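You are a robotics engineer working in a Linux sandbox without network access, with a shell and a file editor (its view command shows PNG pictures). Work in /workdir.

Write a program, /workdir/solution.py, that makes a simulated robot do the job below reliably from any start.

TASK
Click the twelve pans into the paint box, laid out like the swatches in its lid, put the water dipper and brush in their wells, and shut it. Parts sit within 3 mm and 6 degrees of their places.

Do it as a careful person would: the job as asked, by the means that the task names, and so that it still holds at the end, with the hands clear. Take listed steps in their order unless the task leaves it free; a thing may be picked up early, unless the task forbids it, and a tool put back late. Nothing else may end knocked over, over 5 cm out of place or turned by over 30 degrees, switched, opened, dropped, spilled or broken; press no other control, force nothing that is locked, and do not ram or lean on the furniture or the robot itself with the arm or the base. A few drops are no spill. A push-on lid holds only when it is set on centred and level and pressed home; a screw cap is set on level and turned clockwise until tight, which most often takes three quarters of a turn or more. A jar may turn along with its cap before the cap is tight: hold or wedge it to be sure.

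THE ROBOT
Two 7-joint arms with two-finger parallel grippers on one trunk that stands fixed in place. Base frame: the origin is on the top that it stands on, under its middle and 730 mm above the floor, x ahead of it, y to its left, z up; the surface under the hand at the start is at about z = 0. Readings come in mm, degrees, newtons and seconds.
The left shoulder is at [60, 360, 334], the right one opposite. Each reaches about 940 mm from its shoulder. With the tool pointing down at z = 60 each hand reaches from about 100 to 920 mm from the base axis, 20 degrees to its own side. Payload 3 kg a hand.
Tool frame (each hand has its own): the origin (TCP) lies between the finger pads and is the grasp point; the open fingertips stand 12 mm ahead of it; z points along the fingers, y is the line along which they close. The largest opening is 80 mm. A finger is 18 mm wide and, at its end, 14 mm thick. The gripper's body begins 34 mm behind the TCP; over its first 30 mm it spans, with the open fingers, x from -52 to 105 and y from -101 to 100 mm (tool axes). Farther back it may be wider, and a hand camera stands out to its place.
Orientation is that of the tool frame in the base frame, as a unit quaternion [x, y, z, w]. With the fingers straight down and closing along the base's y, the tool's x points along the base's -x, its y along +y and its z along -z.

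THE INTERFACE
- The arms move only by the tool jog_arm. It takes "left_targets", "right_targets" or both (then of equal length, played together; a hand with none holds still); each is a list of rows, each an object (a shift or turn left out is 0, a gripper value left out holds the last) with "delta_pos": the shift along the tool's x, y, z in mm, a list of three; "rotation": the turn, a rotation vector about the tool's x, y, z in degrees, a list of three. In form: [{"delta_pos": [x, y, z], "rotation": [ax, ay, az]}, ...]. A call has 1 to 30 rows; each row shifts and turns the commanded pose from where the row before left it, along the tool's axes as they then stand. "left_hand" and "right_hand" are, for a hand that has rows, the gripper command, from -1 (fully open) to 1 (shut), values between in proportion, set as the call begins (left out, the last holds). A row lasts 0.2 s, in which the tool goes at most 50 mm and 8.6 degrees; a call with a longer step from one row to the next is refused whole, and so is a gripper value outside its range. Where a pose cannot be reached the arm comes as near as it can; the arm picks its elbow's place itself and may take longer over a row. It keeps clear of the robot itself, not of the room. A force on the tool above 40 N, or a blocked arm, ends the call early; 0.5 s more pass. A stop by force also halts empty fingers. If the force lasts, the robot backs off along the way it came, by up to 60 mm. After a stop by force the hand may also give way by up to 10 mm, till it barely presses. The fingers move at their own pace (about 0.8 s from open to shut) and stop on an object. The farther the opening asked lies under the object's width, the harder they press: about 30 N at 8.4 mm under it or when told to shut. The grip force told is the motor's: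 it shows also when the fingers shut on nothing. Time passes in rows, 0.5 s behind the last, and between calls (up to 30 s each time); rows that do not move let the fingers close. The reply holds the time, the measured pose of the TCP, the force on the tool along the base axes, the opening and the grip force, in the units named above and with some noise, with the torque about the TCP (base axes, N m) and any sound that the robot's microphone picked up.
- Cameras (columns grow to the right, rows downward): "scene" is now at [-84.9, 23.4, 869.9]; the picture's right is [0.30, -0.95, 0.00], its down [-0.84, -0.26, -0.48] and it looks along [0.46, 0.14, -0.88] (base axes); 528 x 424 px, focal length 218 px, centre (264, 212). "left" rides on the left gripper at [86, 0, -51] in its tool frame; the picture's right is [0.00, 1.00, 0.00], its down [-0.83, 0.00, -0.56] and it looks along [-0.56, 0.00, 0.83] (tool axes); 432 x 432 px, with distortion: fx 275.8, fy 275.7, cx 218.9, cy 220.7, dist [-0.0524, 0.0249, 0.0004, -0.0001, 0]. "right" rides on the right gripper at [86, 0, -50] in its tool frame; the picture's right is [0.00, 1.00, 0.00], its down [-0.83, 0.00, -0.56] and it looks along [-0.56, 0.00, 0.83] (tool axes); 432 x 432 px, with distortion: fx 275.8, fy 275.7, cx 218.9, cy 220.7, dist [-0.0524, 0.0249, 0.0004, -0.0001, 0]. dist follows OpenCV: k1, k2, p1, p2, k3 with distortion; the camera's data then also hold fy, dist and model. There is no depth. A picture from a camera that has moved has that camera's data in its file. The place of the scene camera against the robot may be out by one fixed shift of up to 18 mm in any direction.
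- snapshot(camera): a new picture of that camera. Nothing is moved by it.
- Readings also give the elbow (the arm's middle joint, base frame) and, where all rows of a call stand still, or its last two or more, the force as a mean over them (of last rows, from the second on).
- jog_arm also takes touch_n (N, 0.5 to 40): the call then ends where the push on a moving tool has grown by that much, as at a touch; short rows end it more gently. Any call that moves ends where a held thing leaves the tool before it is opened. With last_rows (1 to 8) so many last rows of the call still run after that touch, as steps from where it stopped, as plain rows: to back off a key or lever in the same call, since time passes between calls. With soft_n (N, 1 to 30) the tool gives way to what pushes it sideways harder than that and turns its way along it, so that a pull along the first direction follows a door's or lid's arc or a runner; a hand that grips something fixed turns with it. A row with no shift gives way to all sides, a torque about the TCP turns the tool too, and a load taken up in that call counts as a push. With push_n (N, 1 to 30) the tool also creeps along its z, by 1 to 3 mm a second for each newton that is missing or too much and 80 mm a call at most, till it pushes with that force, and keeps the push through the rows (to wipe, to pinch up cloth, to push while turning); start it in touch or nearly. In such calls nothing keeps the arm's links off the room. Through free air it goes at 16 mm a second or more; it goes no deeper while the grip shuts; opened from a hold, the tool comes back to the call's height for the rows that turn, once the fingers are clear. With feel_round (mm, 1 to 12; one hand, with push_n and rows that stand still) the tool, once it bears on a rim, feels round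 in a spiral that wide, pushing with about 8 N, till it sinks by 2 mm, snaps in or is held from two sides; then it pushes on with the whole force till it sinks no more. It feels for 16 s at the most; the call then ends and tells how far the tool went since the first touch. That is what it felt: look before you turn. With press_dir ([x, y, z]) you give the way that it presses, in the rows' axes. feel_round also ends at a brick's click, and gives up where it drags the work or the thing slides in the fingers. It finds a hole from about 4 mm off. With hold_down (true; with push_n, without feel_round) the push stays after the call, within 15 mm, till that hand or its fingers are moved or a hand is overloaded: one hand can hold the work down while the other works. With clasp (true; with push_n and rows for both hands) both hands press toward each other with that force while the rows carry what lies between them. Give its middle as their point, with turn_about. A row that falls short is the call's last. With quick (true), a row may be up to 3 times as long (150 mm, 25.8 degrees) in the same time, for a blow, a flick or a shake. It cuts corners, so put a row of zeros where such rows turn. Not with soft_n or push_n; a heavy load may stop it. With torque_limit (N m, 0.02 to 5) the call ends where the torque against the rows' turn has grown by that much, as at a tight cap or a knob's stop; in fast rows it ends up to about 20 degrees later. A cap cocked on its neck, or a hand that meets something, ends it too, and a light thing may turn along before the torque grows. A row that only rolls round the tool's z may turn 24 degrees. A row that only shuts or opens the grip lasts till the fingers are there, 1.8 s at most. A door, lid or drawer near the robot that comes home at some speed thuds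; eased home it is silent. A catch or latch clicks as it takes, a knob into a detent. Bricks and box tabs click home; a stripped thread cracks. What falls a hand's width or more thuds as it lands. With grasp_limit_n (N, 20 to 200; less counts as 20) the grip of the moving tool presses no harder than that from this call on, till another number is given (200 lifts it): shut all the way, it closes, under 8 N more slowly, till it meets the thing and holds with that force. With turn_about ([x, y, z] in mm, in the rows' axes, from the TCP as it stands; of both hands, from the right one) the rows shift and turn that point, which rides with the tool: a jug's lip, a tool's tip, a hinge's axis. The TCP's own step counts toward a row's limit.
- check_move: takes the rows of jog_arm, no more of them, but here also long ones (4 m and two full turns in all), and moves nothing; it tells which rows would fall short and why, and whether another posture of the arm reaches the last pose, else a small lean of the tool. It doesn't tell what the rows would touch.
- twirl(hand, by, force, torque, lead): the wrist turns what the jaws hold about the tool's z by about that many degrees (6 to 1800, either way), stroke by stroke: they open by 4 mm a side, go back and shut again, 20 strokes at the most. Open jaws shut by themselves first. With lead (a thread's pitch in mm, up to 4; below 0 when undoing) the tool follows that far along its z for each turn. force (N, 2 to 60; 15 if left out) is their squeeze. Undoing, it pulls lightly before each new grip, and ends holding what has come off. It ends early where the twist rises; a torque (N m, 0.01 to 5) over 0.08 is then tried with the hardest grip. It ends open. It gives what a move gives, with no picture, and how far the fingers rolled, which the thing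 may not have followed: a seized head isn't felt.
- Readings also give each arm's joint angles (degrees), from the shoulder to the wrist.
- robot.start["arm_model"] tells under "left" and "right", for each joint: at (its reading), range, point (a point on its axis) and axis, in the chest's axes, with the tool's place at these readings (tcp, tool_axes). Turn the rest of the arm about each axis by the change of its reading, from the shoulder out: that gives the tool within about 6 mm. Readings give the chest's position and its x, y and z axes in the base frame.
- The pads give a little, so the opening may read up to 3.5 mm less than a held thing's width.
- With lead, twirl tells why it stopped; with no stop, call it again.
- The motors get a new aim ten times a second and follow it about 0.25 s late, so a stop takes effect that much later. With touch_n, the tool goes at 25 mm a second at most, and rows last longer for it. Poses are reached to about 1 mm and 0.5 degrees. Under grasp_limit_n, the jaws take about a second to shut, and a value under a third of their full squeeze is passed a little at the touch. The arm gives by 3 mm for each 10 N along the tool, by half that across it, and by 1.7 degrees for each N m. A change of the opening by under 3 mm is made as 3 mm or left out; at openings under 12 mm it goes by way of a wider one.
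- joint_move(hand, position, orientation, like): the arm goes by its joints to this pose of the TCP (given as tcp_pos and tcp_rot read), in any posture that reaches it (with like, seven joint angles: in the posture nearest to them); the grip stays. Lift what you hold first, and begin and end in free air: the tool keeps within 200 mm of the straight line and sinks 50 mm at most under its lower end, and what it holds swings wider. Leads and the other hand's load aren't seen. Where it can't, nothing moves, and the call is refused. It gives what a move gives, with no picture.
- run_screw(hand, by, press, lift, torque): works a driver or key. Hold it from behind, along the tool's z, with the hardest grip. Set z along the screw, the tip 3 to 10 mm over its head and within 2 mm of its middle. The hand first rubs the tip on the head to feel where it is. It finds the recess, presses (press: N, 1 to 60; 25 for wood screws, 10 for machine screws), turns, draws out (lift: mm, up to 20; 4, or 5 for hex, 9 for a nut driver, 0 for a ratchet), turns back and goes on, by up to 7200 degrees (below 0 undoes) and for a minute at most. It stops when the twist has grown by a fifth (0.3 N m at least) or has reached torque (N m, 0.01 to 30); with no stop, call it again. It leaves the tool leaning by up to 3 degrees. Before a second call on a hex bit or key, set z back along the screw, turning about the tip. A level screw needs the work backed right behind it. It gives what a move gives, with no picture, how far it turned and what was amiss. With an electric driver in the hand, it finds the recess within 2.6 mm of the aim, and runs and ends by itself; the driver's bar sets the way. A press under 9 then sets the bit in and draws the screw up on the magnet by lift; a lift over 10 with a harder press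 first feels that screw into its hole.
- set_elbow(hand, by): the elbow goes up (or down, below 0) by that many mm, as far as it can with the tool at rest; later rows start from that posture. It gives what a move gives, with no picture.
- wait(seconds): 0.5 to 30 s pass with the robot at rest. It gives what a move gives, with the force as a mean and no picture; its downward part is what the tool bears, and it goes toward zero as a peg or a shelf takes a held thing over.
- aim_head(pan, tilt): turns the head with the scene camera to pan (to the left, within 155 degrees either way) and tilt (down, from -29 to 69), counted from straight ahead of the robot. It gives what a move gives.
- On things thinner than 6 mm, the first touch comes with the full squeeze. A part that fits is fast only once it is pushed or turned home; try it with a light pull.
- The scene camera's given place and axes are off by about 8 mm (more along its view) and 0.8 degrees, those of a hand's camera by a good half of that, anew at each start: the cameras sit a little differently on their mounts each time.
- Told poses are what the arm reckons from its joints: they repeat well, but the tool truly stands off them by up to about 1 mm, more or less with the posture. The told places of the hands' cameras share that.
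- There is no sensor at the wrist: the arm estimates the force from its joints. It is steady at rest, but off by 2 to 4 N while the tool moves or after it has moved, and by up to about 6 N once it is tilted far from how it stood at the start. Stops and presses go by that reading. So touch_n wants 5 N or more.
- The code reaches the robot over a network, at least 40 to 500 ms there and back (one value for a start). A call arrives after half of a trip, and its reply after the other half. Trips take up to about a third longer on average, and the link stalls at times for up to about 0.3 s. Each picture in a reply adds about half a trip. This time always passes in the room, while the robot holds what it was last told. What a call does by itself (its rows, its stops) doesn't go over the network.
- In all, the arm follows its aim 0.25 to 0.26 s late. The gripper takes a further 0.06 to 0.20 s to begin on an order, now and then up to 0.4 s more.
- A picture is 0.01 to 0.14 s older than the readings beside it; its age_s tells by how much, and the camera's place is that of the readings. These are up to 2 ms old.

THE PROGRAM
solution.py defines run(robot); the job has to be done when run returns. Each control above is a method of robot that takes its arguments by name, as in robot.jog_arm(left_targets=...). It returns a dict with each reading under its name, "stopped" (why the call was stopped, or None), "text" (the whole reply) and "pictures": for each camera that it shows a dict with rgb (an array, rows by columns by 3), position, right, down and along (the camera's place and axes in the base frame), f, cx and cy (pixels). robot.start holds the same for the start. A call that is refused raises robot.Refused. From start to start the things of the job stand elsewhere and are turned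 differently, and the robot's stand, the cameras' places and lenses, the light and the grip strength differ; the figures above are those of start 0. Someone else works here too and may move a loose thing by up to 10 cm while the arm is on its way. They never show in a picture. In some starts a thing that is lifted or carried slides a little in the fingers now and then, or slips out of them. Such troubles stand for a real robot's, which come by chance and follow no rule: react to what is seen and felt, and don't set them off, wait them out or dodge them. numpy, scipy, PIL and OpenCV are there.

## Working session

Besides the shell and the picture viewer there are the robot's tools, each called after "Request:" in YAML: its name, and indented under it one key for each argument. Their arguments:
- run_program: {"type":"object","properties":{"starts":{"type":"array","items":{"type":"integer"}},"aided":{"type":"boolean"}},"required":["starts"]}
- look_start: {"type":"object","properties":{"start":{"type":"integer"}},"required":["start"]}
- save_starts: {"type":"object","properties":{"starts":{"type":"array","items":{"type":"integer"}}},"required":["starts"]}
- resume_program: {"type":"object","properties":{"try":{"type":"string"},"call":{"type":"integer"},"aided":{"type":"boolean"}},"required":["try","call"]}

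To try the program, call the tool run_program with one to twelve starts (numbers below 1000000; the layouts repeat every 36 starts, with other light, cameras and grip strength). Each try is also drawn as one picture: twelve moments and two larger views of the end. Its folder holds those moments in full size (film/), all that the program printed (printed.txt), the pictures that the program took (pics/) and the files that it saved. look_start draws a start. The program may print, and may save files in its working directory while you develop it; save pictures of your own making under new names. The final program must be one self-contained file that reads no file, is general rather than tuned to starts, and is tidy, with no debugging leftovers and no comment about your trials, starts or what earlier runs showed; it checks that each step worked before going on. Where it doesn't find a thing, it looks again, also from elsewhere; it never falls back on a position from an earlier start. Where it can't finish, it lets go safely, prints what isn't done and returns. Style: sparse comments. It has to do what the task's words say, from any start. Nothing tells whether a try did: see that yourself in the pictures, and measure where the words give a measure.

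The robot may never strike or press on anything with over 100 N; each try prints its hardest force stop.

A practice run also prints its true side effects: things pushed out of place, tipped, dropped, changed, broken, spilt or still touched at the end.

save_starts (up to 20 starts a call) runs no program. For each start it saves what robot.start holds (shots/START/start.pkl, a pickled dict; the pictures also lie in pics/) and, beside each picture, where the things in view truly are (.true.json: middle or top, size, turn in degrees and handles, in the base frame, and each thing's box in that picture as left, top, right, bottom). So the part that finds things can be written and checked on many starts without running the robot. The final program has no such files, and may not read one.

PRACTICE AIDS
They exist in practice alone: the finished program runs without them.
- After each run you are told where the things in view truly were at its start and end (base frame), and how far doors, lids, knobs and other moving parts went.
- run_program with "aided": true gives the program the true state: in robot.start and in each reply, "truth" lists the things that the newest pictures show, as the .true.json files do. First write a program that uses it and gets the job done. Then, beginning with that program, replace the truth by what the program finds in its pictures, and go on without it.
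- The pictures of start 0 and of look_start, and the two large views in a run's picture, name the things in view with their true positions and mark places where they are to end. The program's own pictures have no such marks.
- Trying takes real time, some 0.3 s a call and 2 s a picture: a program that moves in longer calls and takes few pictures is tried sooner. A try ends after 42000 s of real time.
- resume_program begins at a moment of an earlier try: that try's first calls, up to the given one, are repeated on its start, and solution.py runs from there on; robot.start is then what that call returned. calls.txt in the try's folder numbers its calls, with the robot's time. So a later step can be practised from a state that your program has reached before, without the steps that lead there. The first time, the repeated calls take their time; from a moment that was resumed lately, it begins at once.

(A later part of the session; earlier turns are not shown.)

Request:
run_program:
  starts: [104,106,110,111,112,113,114,115,116,117,118,119]

```text
start 104: the program ran to its end; ended at 1010 s after 716 calls; force stops 0; side effects: none; picture: runs/026_start104/film.png
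truly, at the start (base frame, mm): paint box middle [556.0, 66.0, 15.0], turned 148.0 degrees; water dipper middle [265.0, -58.0, 17.0], turned -170.0 degrees; watercolor brush middle [782.0, -45.0, 14.0], turned -127.0 degrees; yellow paint pan middle [406.0, 236.0, 7.0], turned 0.0 degrees; orange paint pan middle [245.0, 339.0, 7.0], turned 60.0 degrees; red paint pan middle [276.0, 240.0, 7.0], turned -70.0 degrees; pink paint pan middle [704.0, 93.0, 15.0], turned 16.0 degrees; purple paint pan middle [325.0, 78.0, 15.0], turned 164.0 degrees; blue paint pan middle [683.0, 339.0, 7.0], turned 106.0 degrees; teal paint pan middle [232.0, 73.0, 15.0], turned -122.0 degrees; green paint pan middle [678.0, 258.0, 7.0], turned -29.0 degrees; beige paint pan middle [836.0, 133.0, 15.0], turned 78.0 degrees; brown paint pan middle [616.0, 226.0, 7.0], turned -106.0 degrees; gray paint pan middle [881.0, 173.0, 15.0], turned 163.0 degrees; black paint pan middle [392.0, 169.0, 15.0], turned 108.0 degrees; paint box leaflet middle [583.0, -308.0, 133.0], turned -174.0 degrees
truly, at the end (base frame, mm): paint box middle [557.0, 65.0, 15.0], turned 148.0 degrees; water dipper middle [483.0, 86.0, 26.0], turned 84.0 degrees; watercolor brush middle [583.0, 107.0, 23.0], turned 148.0 degrees; yellow paint pan middle [599.0, -13.0, 24.0], turned -32.0 degrees; orange paint pan middle [580.0, -1.0, 24.0], turned -32.0 degrees; red paint pan middle [560.0, 12.0, 24.0], turned -32.0 degrees; pink paint pan middle [540.0, 24.0, 24.0], turned -32.0 degrees; purple paint pan middle [520.0, 37.0, 24.0], turned 148.0 degrees; blue paint pan middle [500.0, 49.0, 24.0], turned -32.0 degrees; teal paint pan middle [626.0, 29.0, 24.0], turned -32.0 degrees; green paint pan middle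 [606.0, 41.0, 24.0], turned -32.0 degrees; beige paint pan middle [586.0, 54.0, 24.0], turned -32.0 degrees; brown paint pan middle [567.0, 66.0, 24.0], turned -32.0 degrees; gray paint pan middle [547.0, 79.0, 24.0], turned -32.0 degrees; black paint pan middle [527.0, 92.0, 24.0], turned 148.0 degrees; paint box lid middle [558.0, 66.0, 35.0], turned to -0.0 degrees (shut 0.0, open 150.0)
truly, parts that move: paint box lid turns from 0 (shut) to 150 (open) degrees: 150 at the start, -0 to 150 on the way, -0 at the end
The paint box is filled and shut.
cpu 70 s, wall 963 s, 717 calls, 92 pictures

start 106: the program ran to its end; ended at 949 s after 695 calls; force stops 0; side effects: none; picture: runs/026_start106/film.png
truly, at the start (base frame, mm): paint box middle [450.0, 100.0, 15.0], turned 180.0 degrees; water dipper middle [165.0, -9.0, 17.0], turned 100.0 degrees; watercolor brush middle [782.0, -24.0, 14.0], turned 80.0 degrees; yellow paint pan middle [361.0, 247.0, 7.0], turned -90.0 degrees; orange paint pan middle [88.0, 140.0, 15.0], turned -36.0 degrees; red paint pan middle [145.0, 218.0, 7.0], turned 13.0 degrees; pink paint pan middle [623.0, 295.0, 7.0], turned 42.0 degrees; purple paint pan middle [94.0, 77.0, 15.0], turned 36.0 degrees; blue paint pan middle [635.0, 84.0, 15.0], turned -134.0 degrees; teal paint pan middle [207.0, 92.0, 15.0], turned -25.0 degrees; green paint pan middle [666.0, 152.0, 15.0], turned 97.0 degrees; beige paint pan middle [769.0, 189.0, 11.0], turned -162.0 degrees; brown paint pan middle [580.0, 228.0, 7.0], turned 37.0 degrees; gray paint pan middle [803.0, 104.0, 15.0], turned 6.0 degrees; black paint pan middle [307.0, 63.0, 15.0], turned 158.0 degrees; paint box lid middle [450.0, -35.0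, 46.0], turned to 150.0 degrees (shut 0.0, open 150.0)
truly, at the end (base frame, mm): paint box middle [451.0, 100.0, 15.0], turned 180.0 degrees; water dipper middle [377.0, 77.0, 26.0], turned -17.0 degrees; watercolor brush middle [450.0, 149.0, 23.0], turned 180.0 degrees; yellow paint pan middle [529.0, 56.0, 24.0], turned 0.0 degrees; orange paint pan middle [505.0, 56.0, 24.0], turned 0.0 degrees; red paint pan middle [482.0, 56.0, 24.0], turned -180.0 degrees; pink paint pan middle [458.0, 56.0, 24.0], turned 0.0 degrees; purple paint pan middle [435.0, 56.0, 24.0], turned 0.0 degrees; blue paint pan middle [411.0, 56.0, 24.0], turned 180.0 degrees; teal paint pan middle [529.0, 106.0, 24.0], turned 0.0 degrees; green paint pan middle [505.0, 106.0, 24.0], turned 180.0 degrees; beige paint pan middle [482.0, 106.0, 24.0], turned -180.0 degrees; brown paint pan middle [458.0, 106.0, 24.0], turned -1.0 degrees; gray paint pan middle [435.0, 106.0, 24.0], turned 0.0 degrees; black paint pan middle [411.0, 106.0, 24.0], turned -180.0 degrees; paint box lid middle [451.0, 101.0, 35.0], turned to -0.0 degrees (shut 0.0, open 150.0)
truly, parts that move: paint box lid turns from 0 (shut) to 150 (open) degrees: 150 at the start, -0 to 150 on the way, -0 at the end
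The paint box is filled and shut.
cpu 59 s, wall 922 s, 696 calls, 83 pictures

start 110: the program ran to its end; ended at 993 s after 752 calls; force stops 0; side effects: none; picture: runs/026_start110/film.png
truly, at the start (base frame, mm): paint box middle [574.0, 199.0, 12.0], turned -6.0 degrees; water dipper middle [293.0, -14.0, 17.0], turned 149.0 degrees; watercolor brush middle [862.0, -39.0, 14.0], turned 28.0 degrees; yellow paint pan middle [612.0, 53.0, 15.0], turned -137.0 degrees; orange paint pan middle [244.0, 278.0, 7.0], turned -160.0 degrees; red paint pan middle [240.0, 50.0, 15.0], turned -37.0 degrees; pink paint pan middle [691.0, 88.0, 15.0], turned -145.0 degrees; purple paint pan middle [174.0, 153.0, 15.0], turned 63.0 degrees; blue paint pan middle [712.0, 307.0, 7.0], turned -160.0 degrees; teal paint pan middle [284.0, 146.0, 15.0], turned -169.0 degrees; green paint pan middle [720.0, 179.0, 13.0], turned 154.0 degrees; beige paint pan middle [851.0, 236.0, 7.0], turned -77.0 degrees; brown paint pan middle [762.0, 90.0, 15.0], turned -71.0 degrees; gray paint pan middle [897.0, 93.0, 15.0], turned -119.0 degrees; black paint pan middle [427.0, 240.0, 7.0], turned 86.0 degrees; paint box leaflet middle [497.0, -296.0, 133.0], turned 177.0 degrees
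truly, at the end (base frame, mm): paint box middle [577.0, 198.0, 12.0], turned -5.0 degrees; water dipper middle [652.0, 214.0, 22.0], turned -125.0 degrees; watercolor brush middle [572.0, 150.0, 24.0], turned -5.0 degrees; yellow paint pan middle [503.0, 250.0, 17.0], turned 175.0 degrees; orange paint pan middle [527.0, 248.0, 17.0], turned 174.0 degrees; red paint pan middle [550.0, 245.0, 17.0], turned -6.0 degrees; pink paint pan middle [574.0, 243.0, 17.0], turned 175.0 degrees; purple paint pan middle [597.0, 241.0, 18.0], turned 174.0 degrees; blue paint pan middle [620.0, 239.0, 18.0], turned 175.0 degrees; teal paint pan middle [499.0, 200.0, 21.0], turned 174.0 degrees; green paint pan middle [522.0, 198.0, 21.0], turned 175.0 degrees; beige paint pan middle [546.0, 196.0, 21.0], turned 175.0 degrees; brown paint pan middle [569.0, 194.0, 21.0], turned -5.0 degrees; gray paint pan middle [592.0, 191.0, 21.0], turned -5.0 degrees; black paint pan middle [616.0, 189.0, 22.0], turned 175.0 degrees; paint box lid middle [577.0, 199.0, 32.0], turned to -0.0 degrees (shut 0.0, open 150.0)
truly, parts that move: paint box lid turns from 0 (shut) to 150 (open) degrees: 150 at the start, -0 to 150 on the way, -0 at the end
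Trying again: the pan does not lie as it did.
The paint box is filled and shut.
cpu 65 s, wall 964 s, 753 calls, 90 pictures

start 111: the program ran to its end; ended at 1098 s after 683 calls; force stops 0; side effects: none; picture: runs/026_start111/film.png
truly, at the start (base frame, mm): paint box middle [550.0, 100.0, 15.0], turned 180.0 degrees; water dipper middle [274.0, 14.0, 17.0], turned 90.0 degrees; watercolor brush middle [861.0, 25.0, 14.0], turned 5.0 degrees; yellow paint pan middle [499.0, 241.0, 7.0], turned -104.0 degrees; orange paint pan middle [260.0, 290.0, 7.0], turned 73.0 degrees; red paint pan middle [323.0, 122.0, 15.0], turned -176.0 degrees; pink paint pan middle [561.0, 243.0, 7.0], turned 28.0 degrees; purple paint pan middle [175.0, 60.0, 15.0], turned -103.0 degrees; blue paint pan middle [731.0, 86.0, 15.0], turned -40.0 degrees; teal paint pan middle [219.0, 221.0, 7.0], turned -165.0 degrees; green paint pan middle [636.0, 220.0, 7.0], turned 115.0 degrees; beige paint pan middle [823.0, 95.0, 15.0], turned 75.0 degrees; brown paint pan middle [717.0, 158.0, 15.0], turned 158.0 degrees; gray paint pan middle [866.0, 190.0, 10.0], turned 62.0 degrees; black paint pan middle [422.0, 266.0, 7.0], turned 48.0 degrees; paint box lid middle [550.0, -35.0, 46.0], turned to 150.0 degrees (shut 0.0, open 150.0)
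truly, at the end (base frame, mm): paint box middle [551.0, 99.0, 15.0], turned 180.0 degrees; water dipper middle [478.0, 78.0, 26.0], turned -2.0 degrees; watercolor brush middle [551.0, 148.0, 23.0], turned -180.0 degrees; yellow paint pan middle [629.0, 55.0, 24.0], turned 0.0 degrees; orange paint pan middle [606.0, 55.0, 24.0], turned 0.0 degrees; red paint pan middle [582.0, 55.0, 24.0], turned 180.0 degrees; pink paint pan middle [559.0, 55.0, 24.0], turned 0.0 degrees; purple paint pan middle [535.0, 55.0, 24.0], turned 0.0 degrees; blue paint pan middle [512.0, 55.0, 24.0], turned 180.0 degrees; teal paint pan middle [629.0, 105.0, 24.0], turned 180.0 degrees; green paint pan middle [606.0, 105.0, 24.0], turned -180.0 degrees; beige paint pan middle [582.0, 105.0, 24.0], turned 0.0 degrees; brown paint pan middle [559.0, 105.0, 24.0], turned -180.0 degrees; gray paint pan middle [535.0, 105.0, 24.0], turned 180.0 degrees; black paint pan middle [512.0, 105.0, 24.0], turned 0.0 degrees; paint box lid middle [551.0, 100.0, 35.0], turned to -0.0 degrees (shut 0.0, open 150.0)
truly, parts that move: paint box lid turns from 0 (shut) to 150 (open) degrees: 150 at the start, -0 to 150 on the way, -0 at the end
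Trying again: the pan does not lie as it did.
The paint box is filled and shut.
cpu 57 s, wall 1012 s, 684 calls, 85 pictures

start 112: the program ran to its end; ended at 1000 s after 690 calls; force stops 0; side effects: none; picture: runs/026_start112/film.png
truly, at the start (base frame, mm): paint box middle [450.0, 100.0, 15.0], turned -180.0 degrees; water dipper middle [187.0, -38.0, 17.0], turned 50.0 degrees; watercolor brush middle [686.0, -13.0, 14.0], turned 133.0 degrees; yellow paint pan middle [334.0, 306.0, 7.0], turned 86.0 degrees; orange paint pan middle [198.0, 221.0, 7.0], turned 151.0 degrees; red paint pan middle [193.0, 159.0, 15.0], turned -15.0 degrees; pink paint pan middle [609.0, 256.0, 7.0], turned -31.0 degrees; purple paint pan middle [131.0, 87.0, 15.0], turned -116.0 degrees; blue paint pan middle [634.0, 93.0, 15.0], turned 44.0 degrees; teal paint pan middle [105.0, 148.0, 15.0], turned 64.0 degrees; green paint pan middle [552.0, 245.0, 7.0], turned -133.0 degrees; beige paint pan middle [761.0, 133.0, 15.0], turned 100.0 degrees; brown paint pan middle [485.0, 226.0, 7.0], turned -162.0 degrees; gray paint pan middle [826.0, 65.0, 15.0], turned 103.0 degrees; black paint pan middle [290.0, 78.0, 15.0], turned 173.0 degrees; paint box lid middle [450.0, -35.0, 46.0], turned to 150.0 degrees (shut 0.0, open 150.0)
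truly, at the end (base frame, mm): paint box middle [451.0, 100.0, 15.0], turned -180.0 degrees; water dipper middle [377.0, 78.0, 26.0], turned -40.0 degrees; watercolor brush middle [450.0, 149.0, 23.0], turned -180.0 degrees; yellow paint pan middle [529.0, 56.0, 24.0], turned -180.0 degrees; orange paint pan middle [505.0, 56.0, 24.0], turned -180.0 degrees; red paint pan middle [482.0, 56.0, 24.0], turned 0.0 degrees; pink paint pan middle [458.0, 56.0, 24.0], turned 0.0 degrees; purple paint pan middle [435.0, 56.0, 24.0], turned 0.0 degrees; blue paint pan middle [411.0, 56.0, 24.0], turned 0.0 degrees; teal paint pan middle [529.0, 106.0, 24.0], turned -180.0 degrees; green paint pan middle [505.0, 106.0, 24.0], turned -180.0 degrees; beige paint pan middle [482.0, 106.0, 24.0], turned -180.0 degrees; brown paint pan middle [458.0, 106.0, 24.0], turned 180.0 degrees; gray paint pan middle [435.0, 106.0, 24.0], turned 180.0 degrees; black paint pan middle [411.0, 106.0, 24.0], turned -180.0 degrees; paint box lid middle [451.0, 101.0, 35.0], turned to -0.0 degrees (shut 0.0, open 150.0)
truly, parts that move: paint box lid turns from 0 (shut) to 150 (open) degrees: 150 at the start, -0 to 150 on the way, -0 at the end
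Trying again: the pan does not lie as it did.
The paint box is filled and shut.
cpu 58 s, wall 946 s, 691 calls, 86 pictures

start 113: the program ran to its end; ended at 880 s after 711 calls; force stops 0; side effects: none; picture: runs/026_start113/film.png
truly, at the start (base frame, mm): paint box middle [450.0, 100.0, 15.0], turned -180.0 degrees; water dipper middle [224.0, -20.0, 17.0], turned 136.0 degrees; watercolor brush middle [708.0, -22.0, 14.0], turned -40.0 degrees; yellow paint pan middle [242.0, 71.0, 15.0], turned 148.0 degrees; orange paint pan middle [184.0, 70.0, 15.0], turned 11.0 degrees; red paint pan middle [230.0, 189.0, 10.0], turned 120.0 degrees; pink paint pan middle [632.0, 245.0, 7.0], turned 103.0 degrees; purple paint pan middle [222.0, 280.0, 7.0], turned -18.0 degrees; blue paint pan middle [505.0, 289.0, 7.0], turned -104.0 degrees; teal paint pan middle [86.0, 96.0, 15.0], turned -61.0 degrees; green paint pan middle [448.0, 236.0, 7.0], turned -21.0 degrees; beige paint pan middle [799.0, 167.0, 15.0], turned 70.0 degrees; brown paint pan middle [522.0, 246.0, 7.0], turned 66.0 degrees; gray paint pan middle [760.0, 86.0, 15.0], turned -179.0 degrees; black paint pan middle [371.0, 259.0, 7.0], turned -35.0 degrees; paint box lid middle [450.0, -35.0, 46.0], turned to 150.0 degrees (shut 0.0, open 150.0)
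truly, at the end (base frame, mm): paint box middle [451.0, 100.0, 15.0], turned 180.0 degrees; water dipper middle [377.0, 78.0, 26.0], turned 75.0 degrees; watercolor brush middle [450.0, 149.0, 23.0], turned 180.0 degrees; yellow paint pan middle [529.0, 56.0, 24.0], turned 180.0 degrees; orange paint pan middle [505.0, 56.0, 24.0], turned 180.0 degrees; red paint pan middle [482.0, 56.0, 24.0], turned 0.0 degrees; pink paint pan middle [458.0, 56.0, 24.0], turned -180.0 degrees; purple paint pan middle [435.0, 56.0, 24.0], turned 180.0 degrees; blue paint pan middle [411.0, 56.0, 24.0], turned 180.0 degrees; teal paint pan middle [529.0, 106.0, 24.0], turned 0.0 degrees; green paint pan middle [505.0, 106.0, 24.0], turned 0.0 degrees; beige paint pan middle [482.0, 106.0, 24.0], turned 0.0 degrees; brown paint pan middle [458.0, 106.0, 24.0], turned 0.0 degrees; gray paint pan middle [435.0, 106.0, 24.0], turned -180.0 degrees; black paint pan middle [411.0, 106.0, 24.0], turned 180.0 degrees; paint box lid middle [451.0, 101.0, 35.0], turned to -0.0 degrees (shut 0.0, open 150.0)
truly, parts that move: paint box lid turns from 0 (shut) to 150 (open) degrees: 150 at the start, -0 to 150 on the way, -0 at the end
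Trying again: the part slipped out of the fingers.
Trying again: the fingers missed a pan.
The paint box is filled and shut.
cpu 73 s, wall 876 s, 712 calls, 92 pictures

start 114: the program ran to its end; ended at 982 s after 704 calls; force stops 0; side effects: none; picture: runs/026_start114/film.png
truly, at the start (base frame, mm): paint box middle [450.0, 100.0, 15.0], turned 180.0 degrees; water dipper middle [137.0, -17.0, 17.0], turned -46.0 degrees; watercolor brush middle [739.0, -64.0, 14.0], turned 109.0 degrees; yellow paint pan middle [362.0, 198.0, 7.0], turned -16.0 degrees; orange paint pan middle [163.0, 113.0, 15.0], turned 177.0 degrees; red paint pan middle [213.0, 58.0, 15.0], turned -177.0 degrees; pink paint pan middle [582.0, 242.0, 7.0], turned 179.0 degrees; purple paint pan middle [181.0, 278.0, 7.0], turned 166.0 degrees; blue paint pan middle [637.0, 91.0, 15.0], turned -160.0 degrees; teal paint pan middle [67.0, 96.0, 14.0], turned -120.0 degrees; green paint pan middle [658.0, 154.0, 15.0], turned 73.0 degrees; beige paint pan middle [736.0, 165.0, 15.0], turned 38.0 degrees; brown paint pan middle [495.0, 210.0, 7.0], turned 62.0 degrees; gray paint pan middle [723.0, 220.0, 7.0], turned 66.0 degrees; black paint pan middle [282.0, 61.0, 15.0], turned 1.0 degrees; paint box lid middle [450.0, -35.0, 46.0], turned to 150.0 degrees (shut 0.0, open 150.0)
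truly, at the end (base frame, mm): paint box middle [451.0, 100.0, 15.0], turned -180.0 degrees; water dipper middle [378.0, 78.0, 26.0], turned -75.0 degrees; watercolor brush middle [450.0, 149.0, 23.0], turned 180.0 degrees; yellow paint pan middle [529.0, 56.0, 24.0], turned 180.0 degrees; orange paint pan middle [505.0, 56.0, 24.0], turned 180.0 degrees; red paint pan middle [482.0, 56.0, 24.0], turned -180.0 degrees; pink paint pan middle [458.0, 56.0, 24.0], turned -180.0 degrees; purple paint pan middle [435.0, 56.0, 24.0], turned 180.0 degrees; blue paint pan middle [411.0, 56.0, 24.0], turned -180.0 degrees; teal paint pan middle [529.0, 106.0, 24.0], turned 0.0 degrees; green paint pan middle [505.0, 106.0, 24.0], turned 0.0 degrees; beige paint pan middle [482.0, 106.0, 24.0], turned 0.0 degrees; brown paint pan middle [458.0, 106.0, 24.0], turned 0.0 degrees; gray paint pan middle [435.0, 106.0, 24.0], turned 0.0 degrees; black paint pan middle [411.0, 106.0, 24.0], turned 0.0 degrees; paint box lid middle [451.0, 101.0, 35.0], turned to -0.0 degrees (shut 0.0, open 150.0)
truly, parts that move: paint box lid turns from 0 (shut) to 150 (open) degrees: 150 at the start, -0 to 150 on the way, -0 at the end
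Trying again: the pan does not lie as it did.
Trying again: the colour of a pan is in doubt.
The paint box is filled and shut.
cpu 63 s, wall 925 s, 705 calls, 87 pictures

start 115: the program ran to its end; ended at 883 s after 722 calls; force stops 0; side effects: none; picture: runs/026_start115/film.png
truly, at the start (base frame, mm): paint box middle [550.0, 150.0, 15.0], turned 180.0 degrees; water dipper middle [305.0, -21.0, 17.0], turned 156.0 degrees; watercolor brush middle [767.0, -29.0, 14.0], turned 175.0 degrees; yellow paint pan middle [522.0, 308.0, 7.0], turned 82.0 degrees; orange paint pan middle [247.0, 129.0, 15.0], turned 103.0 degrees; red paint pan middle [179.0, 131.0, 15.0], turned 115.0 degrees; pink paint pan middle [795.0, 139.0, 15.0], turned 135.0 degrees; purple paint pan middle [329.0, 286.0, 7.0], turned -48.0 degrees; blue paint pan middle [624.0, 324.0, 7.0], turned 88.0 degrees; teal paint pan middle [314.0, 338.0, 7.0], turned 76.0 degrees; green paint pan middle [678.0, 259.0, 7.0], turned 28.0 degrees; beige paint pan middle [865.0, 106.0, 15.0], turned 163.0 degrees; brown paint pan middle [711.0, 379.0, 7.0], turned -31.0 degrees; gray paint pan middle [836.0, 232.0, 12.0], turned -45.0 degrees; black paint pan middle [390.0, 128.0, 15.0], turned 173.0 degrees; paint box lid middle [550.0, 15.0, 46.0], turned to 150.0 degrees (shut 0.0, open 150.0)
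truly, at the end (base frame, mm): paint box middle [551.0, 150.0, 15.0], turned 180.0 degrees; water dipper middle [478.0, 128.0, 26.0], turned 35.0 degrees; watercolor brush middle [551.0, 199.0, 23.0], turned 180.0 degrees; yellow paint pan middle [629.0, 106.0, 24.0], turned -180.0 degrees; orange paint pan middle [606.0, 106.0, 24.0], turned 180.0 degrees; red paint pan middle [582.0, 106.0, 24.0], turned 180.0 degrees; pink paint pan middle [559.0, 106.0, 24.0], turned 180.0 degrees; purple paint pan middle [535.0, 106.0, 24.0], turned 0.0 degrees; blue paint pan middle [512.0, 106.0, 24.0], turned 0.0 degrees; teal paint pan middle [629.0, 156.0, 24.0], turned 0.0 degrees; green paint pan middle [606.0, 156.0, 24.0], turned 0.0 degrees; beige paint pan middle [582.0, 156.0, 24.0], turned 0.0 degrees; brown paint pan middle [559.0, 156.0, 24.0], turned 0.0 degrees; gray paint pan middle [535.0, 156.0, 24.0], turned 0.0 degrees; black paint pan middle [512.0, 156.0, 24.0], turned 180.0 degrees; paint box lid middle [551.0, 151.0, 35.0], turned to -0.0 degrees (shut 0.0, open 150.0)
truly, parts that move: paint box lid turns from 0 (shut) to 150 (open) degrees: 150 at the start, -0 to 150 on the way, -0 at the end
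The paint box is filled and shut.
cpu 57 s, wall 880 s, 723 calls, 87 pictures

start 116: the program ran to its end; ended at 1045 s after 820 calls; force stops 0; side effects: none; picture: runs/026_start116/film.png
truly, at the start (base frame, mm): paint box middle [450.0, 100.0, 15.0], turned -180.0 degrees; water dipper middle [109.0, 50.0, 17.0], turned -77.0 degrees; watercolor brush middle [698.0, -50.0, 14.0], turned 151.0 degrees; yellow paint pan middle [321.0, 97.0, 15.0], turned -81.0 degrees; orange paint pan middle [81.0, 146.0, 15.0], turned -7.0 degrees; red paint pan middle [231.0, 219.0, 7.0], turned -176.0 degrees; pink paint pan middle [697.0, 269.0, 7.0], turned 91.0 degrees; purple paint pan middle [206.0, 279.0, 7.0], turned -72.0 degrees; blue paint pan middle [662.0, 134.0, 15.0], turned 176.0 degrees; teal paint pan middle [166.0, 182.0, 12.0], turned 1.0 degrees; green paint pan middle [614.0, 187.0, 11.0], turned 89.0 degrees; beige paint pan middle [814.0, 61.0, 15.0], turned -42.0 degrees; brown paint pan middle [702.0, 148.0, 15.0], turned 144.0 degrees; gray paint pan middle [735.0, 67.0, 15.0], turned 94.0 degrees; black paint pan middle [369.0, 246.0, 7.0], turned -106.0 degrees; paint box lid middle [450.0, -35.0, 46.0], turned to 150.0 degrees (shut 0.0, open 150.0)
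truly, at the end (base frame, mm): paint box middle [451.0, 100.0, 15.0], turned 180.0 degrees; water dipper middle [377.0, 78.0, 26.0], turned -75.0 degrees; watercolor brush middle [450.0, 148.0, 23.0], turned 180.0 degrees; yellow paint pan middle [529.0, 56.0, 24.0], turned 0.0 degrees; orange paint pan middle [505.0, 56.0, 24.0], turned 0.0 degrees; red paint pan middle [482.0, 56.0, 24.0], turned -180.0 degrees; pink paint pan middle [458.0, 56.0, 24.0], turned 0.0 degrees; purple paint pan middle [435.0, 56.0, 24.0], turned 0.0 degrees; blue paint pan middle [411.0, 56.0, 24.0], turned 180.0 degrees; teal paint pan middle [529.0, 106.0, 24.0], turned 180.0 degrees; green paint pan middle [505.0, 106.0, 24.0], turned -180.0 degrees; beige paint pan middle [482.0, 106.0, 24.0], turned 0.0 degrees; brown paint pan middle [458.0, 106.0, 24.0], turned 180.0 degrees; gray paint pan middle [435.0, 106.0, 24.0], turned 0.0 degrees; black paint pan middle [411.0, 106.0, 24.0], turned 0.0 degrees; paint box lid middle [451.0, 101.0, 35.0], turned to -0.0 degrees (shut 0.0, open 150.0)
truly, parts that move: paint box lid turns from 0 (shut) to 150 (open) degrees: 150 at the start, -0 to 150 on the way, -0 at the end
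Trying again: the part slipped out of the fingers.
Trying again: the part slipped out of the fingers.
The paint box is filled and shut.
cpu 136 s, wall 1066 s, 821 calls, 108 pictures

start 117: the program ran to its end; ended at 1059 s after 698 calls; force stops 0; side effects: none; picture: runs/026_start117/film.png
truly, at the start (base frame, mm): paint box middle [550.0, 100.0, 15.0], turned 180.0 degrees; water dipper middle [192.0, 9.0, 17.0], turned -15.0 degrees; watercolor brush middle [785.0, -43.0, 14.0], turned -62.0 degrees; yellow paint pan middle [445.0, 227.0, 7.0], turned -126.0 degrees; orange paint pan middle [212.0, 231.0, 7.0], turned 45.0 degrees; red paint pan middle [192.0, 76.0, 15.0], turned 129.0 degrees; pink paint pan middle [747.0, 133.0, 15.0], turned -106.0 degrees; purple paint pan middle [308.0, 117.0, 15.0], turned -19.0 degrees; blue paint pan middle [684.0, 301.0, 7.0], turned -62.0 degrees; teal paint pan middle [261.0, 245.0, 7.0], turned 71.0 degrees; green paint pan middle [558.0, 201.0, 7.0], turned 22.0 degrees; beige paint pan middle [827.0, 232.0, 7.0], turned -103.0 degrees; brown paint pan middle [690.0, 241.0, 7.0], turned 147.0 degrees; gray paint pan middle [913.0, 182.0, 12.0], turned 134.0 degrees; black paint pan middle [403.0, 72.0, 15.0], turned 43.0 degrees; paint box lid middle [550.0, -35.0, 46.0], turned to 150.0 degrees (shut 0.0, open 150.0)
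truly, at the end (base frame, mm): paint box middle [551.0, 100.0, 15.0], turned 180.0 degrees; water dipper middle [478.0, 77.0, 26.0], turned -105.0 degrees; watercolor brush middle [551.0, 148.0, 23.0], turned 180.0 degrees; yellow paint pan middle [629.0, 56.0, 24.0], turned 180.0 degrees; orange paint pan middle [605.0, 56.0, 24.0], turned 0.0 degrees; red paint pan middle [582.0, 56.0, 24.0], turned 180.0 degrees; pink paint pan middle [558.0, 56.0, 24.0], turned 180.0 degrees; purple paint pan middle [535.0, 56.0, 24.0], turned 0.0 degrees; blue paint pan middle [511.0, 56.0, 24.0], turned 180.0 degrees; teal paint pan middle [629.0, 106.0, 24.0], turned 180.0 degrees; green paint pan middle [605.0, 106.0, 24.0], turned 0.0 degrees; beige paint pan middle [582.0, 106.0, 24.0], turned 180.0 degrees; brown paint pan middle [558.0, 106.0, 24.0], turned 180.0 degrees; gray paint pan middle [535.0, 106.0, 24.0], turned -180.0 degrees; black paint pan middle [511.0, 106.0, 24.0], turned 0.0 degrees; paint box lid middle [551.0, 100.0, 35.0], turned to -0.0 degrees (shut 0.0, open 150.0)
truly, parts that move: paint box lid turns from 0 (shut) to 150 (open) degrees: 150 at the start, -0 to 150 on the way, -0 at the end
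The paint box is filled and shut.
cpu 53 s, wall 990 s, 699 calls, 82 pictures

start 118: the program ran to its end; ended at 813 s after 682 calls; force stops 0; side effects: none; picture: runs/026_start118/film.png
truly, at the start (base frame, mm): paint box middle [550.0, 100.0, 15.0], turned -180.0 degrees; water dipper middle [179.0, 49.0, 17.0], turned -125.0 degrees; watercolor brush middle [799.0, -68.0, 14.0], turned 118.0 degrees; yellow paint pan middle [462.0, 247.0, 7.0], turned -89.0 degrees; orange paint pan middle [307.0, 154.0, 15.0], turned 135.0 degrees; red paint pan middle [174.0, 277.0, 7.0], turned -138.0 degrees; pink paint pan middle [699.0, 280.0, 7.0], turned -123.0 degrees; purple paint pan middle [284.0, 106.0, 15.0], turned 130.0 degrees; blue paint pan middle [735.0, 80.0, 15.0], turned -15.0 degrees; teal paint pan middle [207.0, 109.0, 15.0], turned -5.0 degrees; green paint pan middle [622.0, 224.0, 7.0], turned -94.0 degrees; beige paint pan middle [890.0, 72.0, 15.0], turned -154.0 degrees; brown paint pan middle [781.0, 154.0, 15.0], turned -84.0 degrees; gray paint pan middle [898.0, 262.0, 7.0], turned 67.0 degrees; black paint pan middle [401.0, 237.0, 7.0], turned -29.0 degrees; paint box lid middle [550.0, -35.0, 46.0], turned to 150.0 degrees (shut 0.0, open 150.0)
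truly, at the end (base frame, mm): paint box middle [551.0, 100.0, 15.0], turned -180.0 degrees; water dipper middle [478.0, 78.0, 26.0], turned 161.0 degrees; watercolor brush middle [551.0, 148.0, 23.0], turned -180.0 degrees; yellow paint pan middle [629.0, 56.0, 24.0], turned 1.0 degrees; orange paint pan middle [605.0, 56.0, 24.0], turned -180.0 degrees; red paint pan middle [582.0, 56.0, 24.0], turned 0.0 degrees; pink paint pan middle [558.0, 56.0, 24.0], turned 180.0 degrees; purple paint pan middle [535.0, 56.0, 24.0], turned -180.0 degrees; blue paint pan middle [511.0, 56.0, 24.0], turned 0.0 degrees; teal paint pan middle [629.0, 106.0, 24.0], turned 0.0 degrees; green paint pan middle [605.0, 106.0, 24.0], turned -180.0 degrees; beige paint pan middle [582.0, 106.0, 24.0], turned 0.0 degrees; brown paint pan middle [558.0, 106.0, 24.0], turned -180.0 degrees; gray paint pan middle [535.0, 106.0, 24.0], turned 0.0 degrees; black paint pan middle [511.0, 106.0, 24.0], turned 0.0 degrees; paint box lid middle [551.0, 101.0, 35.0], turned to -0.0 degrees (shut 0.0, open 150.0)
truly, parts that move: paint box lid turns from 0 (shut) to 150 (open) degrees: 150 at the start, -0 to 150 on the way, -0 at the end
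The paint box is filled and shut.
cpu 53 s, wall 824 s, 683 calls, 82 pictures

start 119: the program ran to its end; ended at 1015 s after 828 calls; force stops 0; side effects: none; picture: runs/026_start119/film.png
truly, at the start (base frame, mm): paint box middle [450.0, 100.0, 15.0], turned 180.0 degrees; water dipper middle [162.0, -44.0, 17.0], turned 66.0 degrees; watercolor brush middle [685.0, -54.0, 14.0], turned 133.0 degrees; orange paint pan middle [106.0, 83.0, 15.0], turned 35.0 degrees; red paint pan middle [205.0, 306.0, 7.0], turned -11.0 degrees; pink paint pan middle [438.0, 231.0, 7.0], turned 174.0 degrees; purple paint pan middle [202.0, 219.0, 7.0], turned 124.0 degrees; blue paint pan middle [693.0, 251.0, 7.0], turned -16.0 degrees; teal paint pan middle [56.0, 134.0, 10.0], turned -47.0 degrees; green paint pan middle [672.0, 115.0, 15.0], turned 71.0 degrees; beige paint pan middle [771.0, 257.0, 7.0], turned -87.0 degrees; brown paint pan middle [571.0, 250.0, 7.0], turned 82.0 degrees; gray paint pan middle [658.0, 52.0, 15.0], turned 21.0 degrees; black paint pan middle [337.0, 231.0, 7.0], turned -3.0 degrees; paint box lid middle [450.0, -35.0, 46.0], turned to 150.0 degrees (shut 0.0, open 150.0); green project board middle [450.0, 10.0, 4.0], turned 180.0 degrees
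truly, at the end (base frame, mm): paint box middle [451.0, 100.0, 15.0], turned -180.0 degrees; water dipper middle [377.0, 78.0, 26.0], turned -42.0 degrees; watercolor brush middle [449.0, 149.0, 23.0], turned -180.0 degrees; yellow paint pan middle [529.0, 56.0, 24.0], turned 180.0 degrees; orange paint pan middle [505.0, 56.0, 24.0], turned 0.0 degrees; red paint pan middle [482.0, 56.0, 24.0], turned 0.0 degrees; pink paint pan middle [458.0, 56.0, 24.0], turned 180.0 degrees; purple paint pan middle [435.0, 56.0, 24.0], turned 180.0 degrees; blue paint pan middle [411.0, 56.0, 24.0], turned -1.0 degrees; teal paint pan middle [529.0, 106.0, 24.0], turned 0.0 degrees; green paint pan middle [505.0, 106.0, 24.0], turned 0.0 degrees; beige paint pan middle [482.0, 106.0, 24.0], turned -180.0 degrees; brown paint pan middle [458.0, 106.0, 24.0], turned 0.0 degrees; gray paint pan middle [435.0, 106.0, 24.0], turned 0.0 degrees; black paint pan middle [411.0, 106.0, 24.0], turned 0.0 degrees; paint box lid middle [451.0, 101.0, 35.0], turned to -0.0 degrees (shut 0.0, open 150.0)
truly, parts that move: paint box lid turns from 0 (shut) to 150 (open) degrees: 150 at the start, -0 to 150 on the way, -0 at the end
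Trying again: the pan has slid in the fingers.
Trying again: the part slipped out of the fingers.
Trying again: the part slipped out of the fingers.
Trying again: the part slipped out of the fingers.
The paint box is filled and shut.
cpu 75 s, wall 999 s, 829 calls, 105 pictures
```

```bash
cd /workdir && cat dev/rep.py | head -40; python3 dev/rep.py 025 2>&1 | cut -c1-230; python3 dev/rep.py 026 2>&1 | cut -c1-230
```

```text
"""summary of runs: events worth a look"""
import sys,re,glob,numpy as np
for pat in sys.argv[1:]:
  for d in sorted(glob.glob(f'/workdir/runs/{pat}*')):
    try: N=open(d+'/notes.txt').read().split('\n')
    except OSError: continue
    print('==',d.split('/')[-1])
    seated=[]; tr=[]; touch=[]; pf=[]; snaps=0; dbt=[]
    for l in N:
        if re.search(r'PRINT|DRAW|DRAG|FAULT|REFUSED|no look|BLOCK|grasp right|regain|tray|thud|stopped.*force|blocked',l): print('  ',l[:130])
        m=re.search(r'seated (\d+) \[(.*?)\] \[(.*?)\]',l)
        if m:
            o=np.array(m[2].split(),float); e=np.array(m[3].split(),float); k=int(m[1])
            if e[0]<32 or e[1]<0.3 or np.linalg.norm(o[:3])>(0.85 if k<12 else 1.5 if k==12 else 2.3) or np.linalg.norm(o[3:])>4: print('  ',l[:130])
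        m=re.search(r'track box.*\] (\S+)$',l)
        if m: tr.append(float(m[1]))
        m=re.search(r'STOW pan \S+ (\S+)',l)
        if m and float(m[1])>0: print('  ',l[:130])
        m=re.search(r'press \[(.*?)\]',l)
        if m: pf.append(np.linalg.norm(np.array(m[1].split(),float)))
        if 'call' in l and 'snap' in l: snaps+=1
    print('   out of reach',sum('out of reach' in l for l in N),end='')
    print('   min track %.2f, max press %.0f, snaps %d, set downs %d'%(min(tr or [0]),max(pf or [0]),snaps,sum('set down' in l for l in N)))
== 025_start100
   [420] STOW pan 8 0.27 [848.54 196.32   9.29] 1 t 494.50
   [628] grasp right direct [-14.    0.    9.7 180.   -0.    0. ] cost 0.00 lean 0.00 [ 25.5  69.9  -8.7  46.7   9.   64.1 -72.5]
   [690] PRINT The paint box is filled and shut.
   [690] PRINT cpu 52 s, wall 798 s, 691 calls, 81 pictures
   out of reach 0   min track 0.81, max press 24, snaps 12, set downs 5
== 025_start101
   [677] PRINT The paint box is filled and shut.
   [677] PRINT cpu 51 s, wall 872 s, 678 calls, 82 pictures
   out of reach 0   min track 0.83, max press 23, snaps 12, set downs 5
== 025_start102
   [221]    REFUSED joint_move it found no way there; nothing moved
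   [223]    REFUSED joint_move it found no way there; nothing moved
   [225]    REFUSED joint_move it found no way there; nothing moved
   [226]    REFUSED joint_move it found no way there; nothing moved
   [724] PRINT The paint box is filled and shut.
   [724] PRINT cpu 50 s, wall 934 s, 725 calls, 86 pictures
   out of reach 0   min track 0.82, max press 24, snaps 12, set downs 7
== 025_start103
   [116] tray [572. 160.  47.] 38 0.40; [572. 160.  47.] 37 0.38; [532.  55.  35.] 25 0.21; [549.  55.  26.] 24 0.27; [510.  59.  39.
   [127] tray [628.  18.  29.] 52 0.24; [520.  17.  29.] 52 0.22; [521.  17.  29.] 47 0.20; [607.  18.  29.] 47 0.24; [586.  18.  29.
   [786] PRINT The paint box is filled and shut.
   [786] PRINT cpu 122 s, wall 962 s, 787 calls, 109 pictures
   out of reach 0   min track 0.79, max press 24, snaps 12, set downs 6
== 025_start104
   [155] PRINT Stopped: the open paint box with its swatches was not found.
   [157] PRINT Not done: 12 pan not in place, 1 dipper not in place, 1 brush not in place, lid not shut.
   [157] PRINT cpu 8 s, wall 157 s, 158 calls, 48 pictures
   out of reach 0   min track 0.00, max press 0, snaps 0, set downs 0
== 025_start105
   [598]   seated 4 [-0.87 -0.36  0.64 -2.42 -0.74 -2.17] [59.96  0.63]
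   [623] tray [506. 157.  27.] 121 0.54; [506. 157.  27.] 117 0.53; [524. 161.  33.] 107 0.38; [434. 140.  27.] 97 0.36; [434. 140.  
   [634] tray [472. 116.  24.] 90 0.24; [479. 118.  25.] 88 0.21; [436. 108.  24.] 84 0.20; [450. 111.  25.] 80 0.20; [426. 105.  24.
   [702] tray [434. 141.  26.] 203 0.71; [434. 141.  26.] 203 0.71; [434. 141.  26.] 202 0.71; [434. 141.  26.] 202 0.71; [504. 155. 
   [715] PRINT Trying again: no way to take hold of a pan.
   [734] PRINT Trying again: the pan does not lie as it did.
   [762] PRINT Trying again: the pan has slid in the fingers.
   [883]   seated 0 [-0.28  0.04  0.06 -0.24 -0.24  0.52] [24.41  0.27]
   [900] PRINT The paint box is filled and shut.
   [900] PRINT cpu 257 s, wall 1345 s, 901 calls, 134 pictures
   out of reach 0   min track 0.72, max press 22, snaps 12, set downs 6
== 025_start106
   [109] PRINT Stopped: the open paint box with its swatches was not found.
   [111] PRINT Not done: 12 pan not in place, 1 dipper not in place, 1 brush not in place, lid not shut.
   [111] PRINT cpu 6 s, wall 116 s, 112 calls, 36 pictures
   out of reach 0   min track 0.00, max press 0, snaps 0, set downs 0
== 025_start107
   [700] PRINT Trying again: the fingers missed a brush.
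   [758]   seated 0 [ 0.04  0.14 -0.   -0.15 -0.39 -0.04] [34.35  0.2 ]
   [765] DRAW BOX [20.   34.64  0.  ] 3
   [804] PRINT The paint box is filled and shut.
   [804] PRINT cpu 68 s, wall 1027 s, 805 calls, 99 pictures
   out of reach 0   min track 0.04, max press 33, snaps 12, set downs 9
== 025_start108
   [222] PRINT Trying again: no way to take hold of a pan.
   [460] STOW pan 4 0.15 [ 84.77 191.99   9.37] 2 t 604.00
   [462]    REFUSED joint_move it found no way there; nothing moved
   [464]    REFUSED joint_move it found no way there; nothing moved
   [466]    REFUSED joint_move it found no way there; nothing moved
   [468]    REFUSED joint_move it found no way there; nothing moved
   [469]    REFUSED joint_move it found no way there; nothing moved
   [470]    REFUSED joint_move it found no way there; nothing moved
   [471]    REFUSED joint_move it found no way there; nothing moved
   [473]    REFUSED joint_move it found no way there; nothing moved
   [474]    REFUSED joint_move it found no way there; nothing moved
   [475]    REFUSED joint_move it found no way there; nothing moved
   [476]    REFUSED joint_move it found no way there; nothing moved
   [477]    REFUSED joint_move it found no way there; nothing moved
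   [478]    REFUSED joint_move it found no way there; nothing moved
   [479]    REFUSED joint_move it found no way there; nothing moved
   [480]    REFUSED joint_move it found no way there; nothing moved
   [481]    REFUSED joint_move it found no way there; nothing moved
   [482]    REFUSED joint_move it found no way there; nothing moved
   [483]    REFUSED joint_move it found no way there; nothing moved
   [484]    REFUSED joint_move it found no way there; nothing moved
   [485]    REFUSED joint_move it found no way there; nothing moved
   [486]    REFUSED joint_move it found no way there; nothing moved
   [487]    REFUSED joint_move it found no way there; nothing moved
   [490]    REFUSED joint_move it found no way there; nothing moved
   [492]    REFUSED joint_move it found no way there; nothing moved
   [494]    REFUSED joint_move it found no way there; nothing moved
   [495]    REFUSED joint_move it found no way there; nothing moved
   [497]    REFUSED joint_move it found no way there; nothing moved
   [498]    REFUSED joint_move it found no way there; nothing moved
   [499]    REFUSED joint_move it found no way there; nothing moved
   [510] PRINT Trying again: no way to take hold of a pan.
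   [526] DRAW BOX [ 27.58 -23.14   0.  ] 3
   [549] PRINT Trying again: a pan had to be freed first.
   [640] DRAW BOX [ 33.83 -12.31   0.  ] 3
   [663] PRINT Trying again: a pan had to be freed first.
   [678] DRAW BOX [ 33.83 -12.31   0.  ] 3
   [697] PRINT Trying again: a pan had to be freed first.
   [768] tray [525. 160.  23.] 219 0.74; [516. 215.  20.] 207 0.80; [438. 163.  23.] 195 0.74; [536. 228.  19.] 195 0.78; [505. 147. 
   [777] tray [423. 189.  21.] 57 0.18; [403. 223.  34.] 54 0.37; [403. 223.  34.] 52 0.38; [425. 191.  21.] 50 0.20; [448. 206.  20.
   [784] DRAG pan [221.63 334.6    6.2 ] [27.71 16.    0.  ] lean 40.00 gain 12.98
   [789] PRINT Trying again: a pan had to be freed first.
   [958] PRINT The paint box is filled and shut.
   [958] PRINT cpu 218 s, wall 1283 s, 959 calls, 134 pictures
   out of reach 4   min track 0.54, max press 34, snaps 13, set downs 5
== 025_start109
   [483]    REFUSED joint_move it found no way there; nothing moved
   [489]    REFUSED joint_move it found no way there; nothing moved
   [490]    REFUSED joint_move it found no way there; nothing moved
   [491]    REFUSED joint_move it found no way there; nothing moved
   [493]    REFUSED joint_move it found no way there; nothing moved
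   [494]    REFUSED joint_move it found no way there; nothing moved
   [499]    REFUSED joint_move it found no way there; nothing moved
   [504] PRINT Trying again: no way to take hold of a pan.
   [705] PRINT The paint box is filled and shut.
   [705] PRINT cpu 56 s, wall 797 s, 706 calls, 84 pictures
   out of reach 5   min track 0.66, max press 21, snaps 12, set downs 5
== 025_start128
   [670] PRINT Trying again: the part slipped out of the fingers.
   [773] PRINT The paint box is filled and shut.
   [773] PRINT cpu 74 s, wall 996 s, 774 calls, 100 pictures
   out of reach 0   min track 0.84, max press 24, snaps 12, set downs 6
== 025_start98
   [579] PRINT Trying again: the part slipped out of the fingers.
   [723] PRINT The paint box is filled and shut.
   [723] PRINT cpu 53 s, wall 845 s, 724 calls, 89 pictures
   out of reach 0   min track 0.82, max press 23, snaps 12, set downs 6
== 026_start104
   [652] grasp right direct [  2.    0.    9.7 180.   -0.    0. ] cost 2.00 lean 0.01 [ 28.7  67.6 -10.1  51.3  10.5  61.8 -32.8]
   [716] PRINT The paint box is filled and shut.
   [716] PRINT cpu 70 s, wall 963 s, 717 calls, 92 pictures
   out of reach 0   min track 0.77, max press 24, snaps 12, set downs 5
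== 026_start106
   [177]    REFUSED joint_move it found no way there; nothing moved
   [628] grasp right FETCH [-39.26  -0.    11.16 170.45  -0.    57.86] cost 18.23 lean 37.51 [10.6 55.   8.3 81.  48.  37.4 77.6]
   [677]   seated 0 [-0.11 -0.1  -0.09  0.11  0.    0.09] [30.72  0.2 ]
   [695] PRINT The paint box is filled and shut.
   [695] PRINT cpu 59 s, wall 922 s, 696 calls, 83 pictures
   out of reach 0   min track 0.84, max press 22, snaps 12, set downs 5
== 026_start110
   [120] PRINT Trying again: the pan does not lie as it did.
   [688] grasp right FETCH [-16.68   0.    10.47   0.   157.5    0.  ] cost 14.93 lean 22.50 [ 30.   65.5 -12.8  63.6  24.3  30.7 -20
   [752] PRINT The paint box is filled and shut.
   [752] PRINT cpu 65 s, wall 964 s, 753 calls, 90 pictures
   out of reach 0   min track 0.70, max press 25, snaps 12, set downs 7
== 026_start111
   [95] PRINT Trying again: the pan does not lie as it did.
   [683] PRINT The paint box is filled and shut.
   [683] PRINT cpu 57 s, wall 1012 s, 684 calls, 85 pictures
   out of reach 0   min track 0.82, max press 23, snaps 12, set downs 5
== 026_start112
   [244] PRINT Trying again: the pan does not lie as it did.
   [690] PRINT The paint box is filled and shut.
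   [690] PRINT cpu 58 s, wall 946 s, 691 calls, 86 pictures
   out of reach 0   min track 0.79, max press 22, snaps 12, set downs 5
== 026_start113
   [250] grasp right FETCH [ -6.57  -0.04  10.01   0.   150.     0.  ] cost 15.67 lean 7.83 [ 72.1  32.2   2.2 115.6 -11.8  38.2 -36.
   [280] PRINT Trying again: the part slipped out of the fingers.
   [342] STOW pan 4 inf [366.64 213.56   9.99] 0 t 426.20
   [352] PRINT Trying again: the fingers missed a pan.
   [693]   seated 0 [ 0.03  0.15  0.04 -0.19 -0.23 -0.07] [37.89  0.2 ]
   [711] PRINT The paint box is filled and shut.
   [711] PRINT cpu 73 s, wall 876 s, 712 calls, 92 pictures
   out of reach 0   min track 0.82, max press 23, snaps 12, set downs 4
== 026_start114
   [100] PRINT Trying again: the pan does not lie as it did.
   [149] STOW pan None inf [429.22 208.66   6.46] 2 t 214.10
   [149] PRINT Trying again: the colour of a pan is in doubt.
   [489]    REFUSED joint_move it found no way there; nothing moved
   [491]    REFUSED joint_move it found no way there; nothing moved
   [493]    REFUSED joint_move it found no way there; nothing moved
   [494]    REFUSED joint_move it found no way there; nothing moved
   [496]    REFUSED joint_move it found no way there; nothing moved
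   [498]    REFUSED joint_move it found no way there; nothing moved
   [500]    REFUSED joint_move it found no way there; nothing moved
   [502] grasp right FETCH [ -6.36   4.01   8.92 151.93 -23.57  68.69] cost 25.70 lean 27.47 [ 39.6  38.4  44.2 122.1 -17.6  56.7  64
   [704] PRINT The paint box is filled and shut.
   [704] PRINT cpu 63 s, wall 925 s, 705 calls, 87 pictures
   out of reach 0   min track 0.85, max press 22, snaps 12, set downs 5
== 026_start115
   [722] PRINT The paint box is filled and shut.
   [722] PRINT cpu 57 s, wall 880 s, 723 calls, 87 pictures
   out of reach 0   min track 0.82, max press 26, snaps 12, set downs 7
== 026_start116
   [61] PRINT Trying again: the part slipped out of the fingers.
   [176] PRINT Trying again: the part slipped out of the fingers.
   [203] tray [411. 112.  26.] 219 0.72; [411. 112.  26.] 218 0.72; [435.  55.  23.] 83 0.48; [435. 106.  23.] 79 0.44; [435. 106.  2
   [820] PRINT The paint box is filled and shut.
   [820] PRINT cpu 136 s, wall 1066 s, 821 calls, 108 pictures
   out of reach 0   min track 0.81, max press 24, snaps 12, set downs 9
== 026_start117
   [698] PRINT The paint box is filled and shut.
   [698] PRINT cpu 53 s, wall 990 s, 699 calls, 82 pictures
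   out of reach 0   min track 0.85, max press 24, snaps 12, set downs 5
== 026_start118
   [682] PRINT The paint box is filled and shut.
   [682] PRINT cpu 53 s, wall 824 s, 683 calls, 82 pictures
   out of reach 0   min track 0.82, max press 24, snaps 12, set downs 5
== 026_start119
   [215] PRINT Trying again: the pan has slid in the fingers.
   [401] grasp right FETCH [ -0.91  -0.     9.44 179.61  -0.    11.77] cost 13.58 lean 7.50 [ 38.2  22.3  39.4 145.1 -61.1  21.9 -82.
   [450] PRINT Trying again: the part slipped out of the fingers.
   [472] PRINT Trying again: the part slipped out of the fingers.
   [596] STOW pan 6 inf [ 56.64 133.69   9.54] 0 t 709.70
   [625] STOW pan 6 inf [238.46  56.21  17.54] 0 t 749.70
   [649] STOW pan 6 inf [239.89  54.24  14.53] 0 t 781.40
   [676] STOW pan 6 inf [243.9   54.69  17.5 ] 0 t 822.30
   [742] PRINT Trying again: the part slipped out of the fingers.
   [828] PRINT The paint box is filled and shut.
   [828] PRINT cpu 75 s, wall 999 s, 829 calls, 105 pictures
   out of reach 0   min track 0.83, max press 24, snaps 12, set downs 8
```

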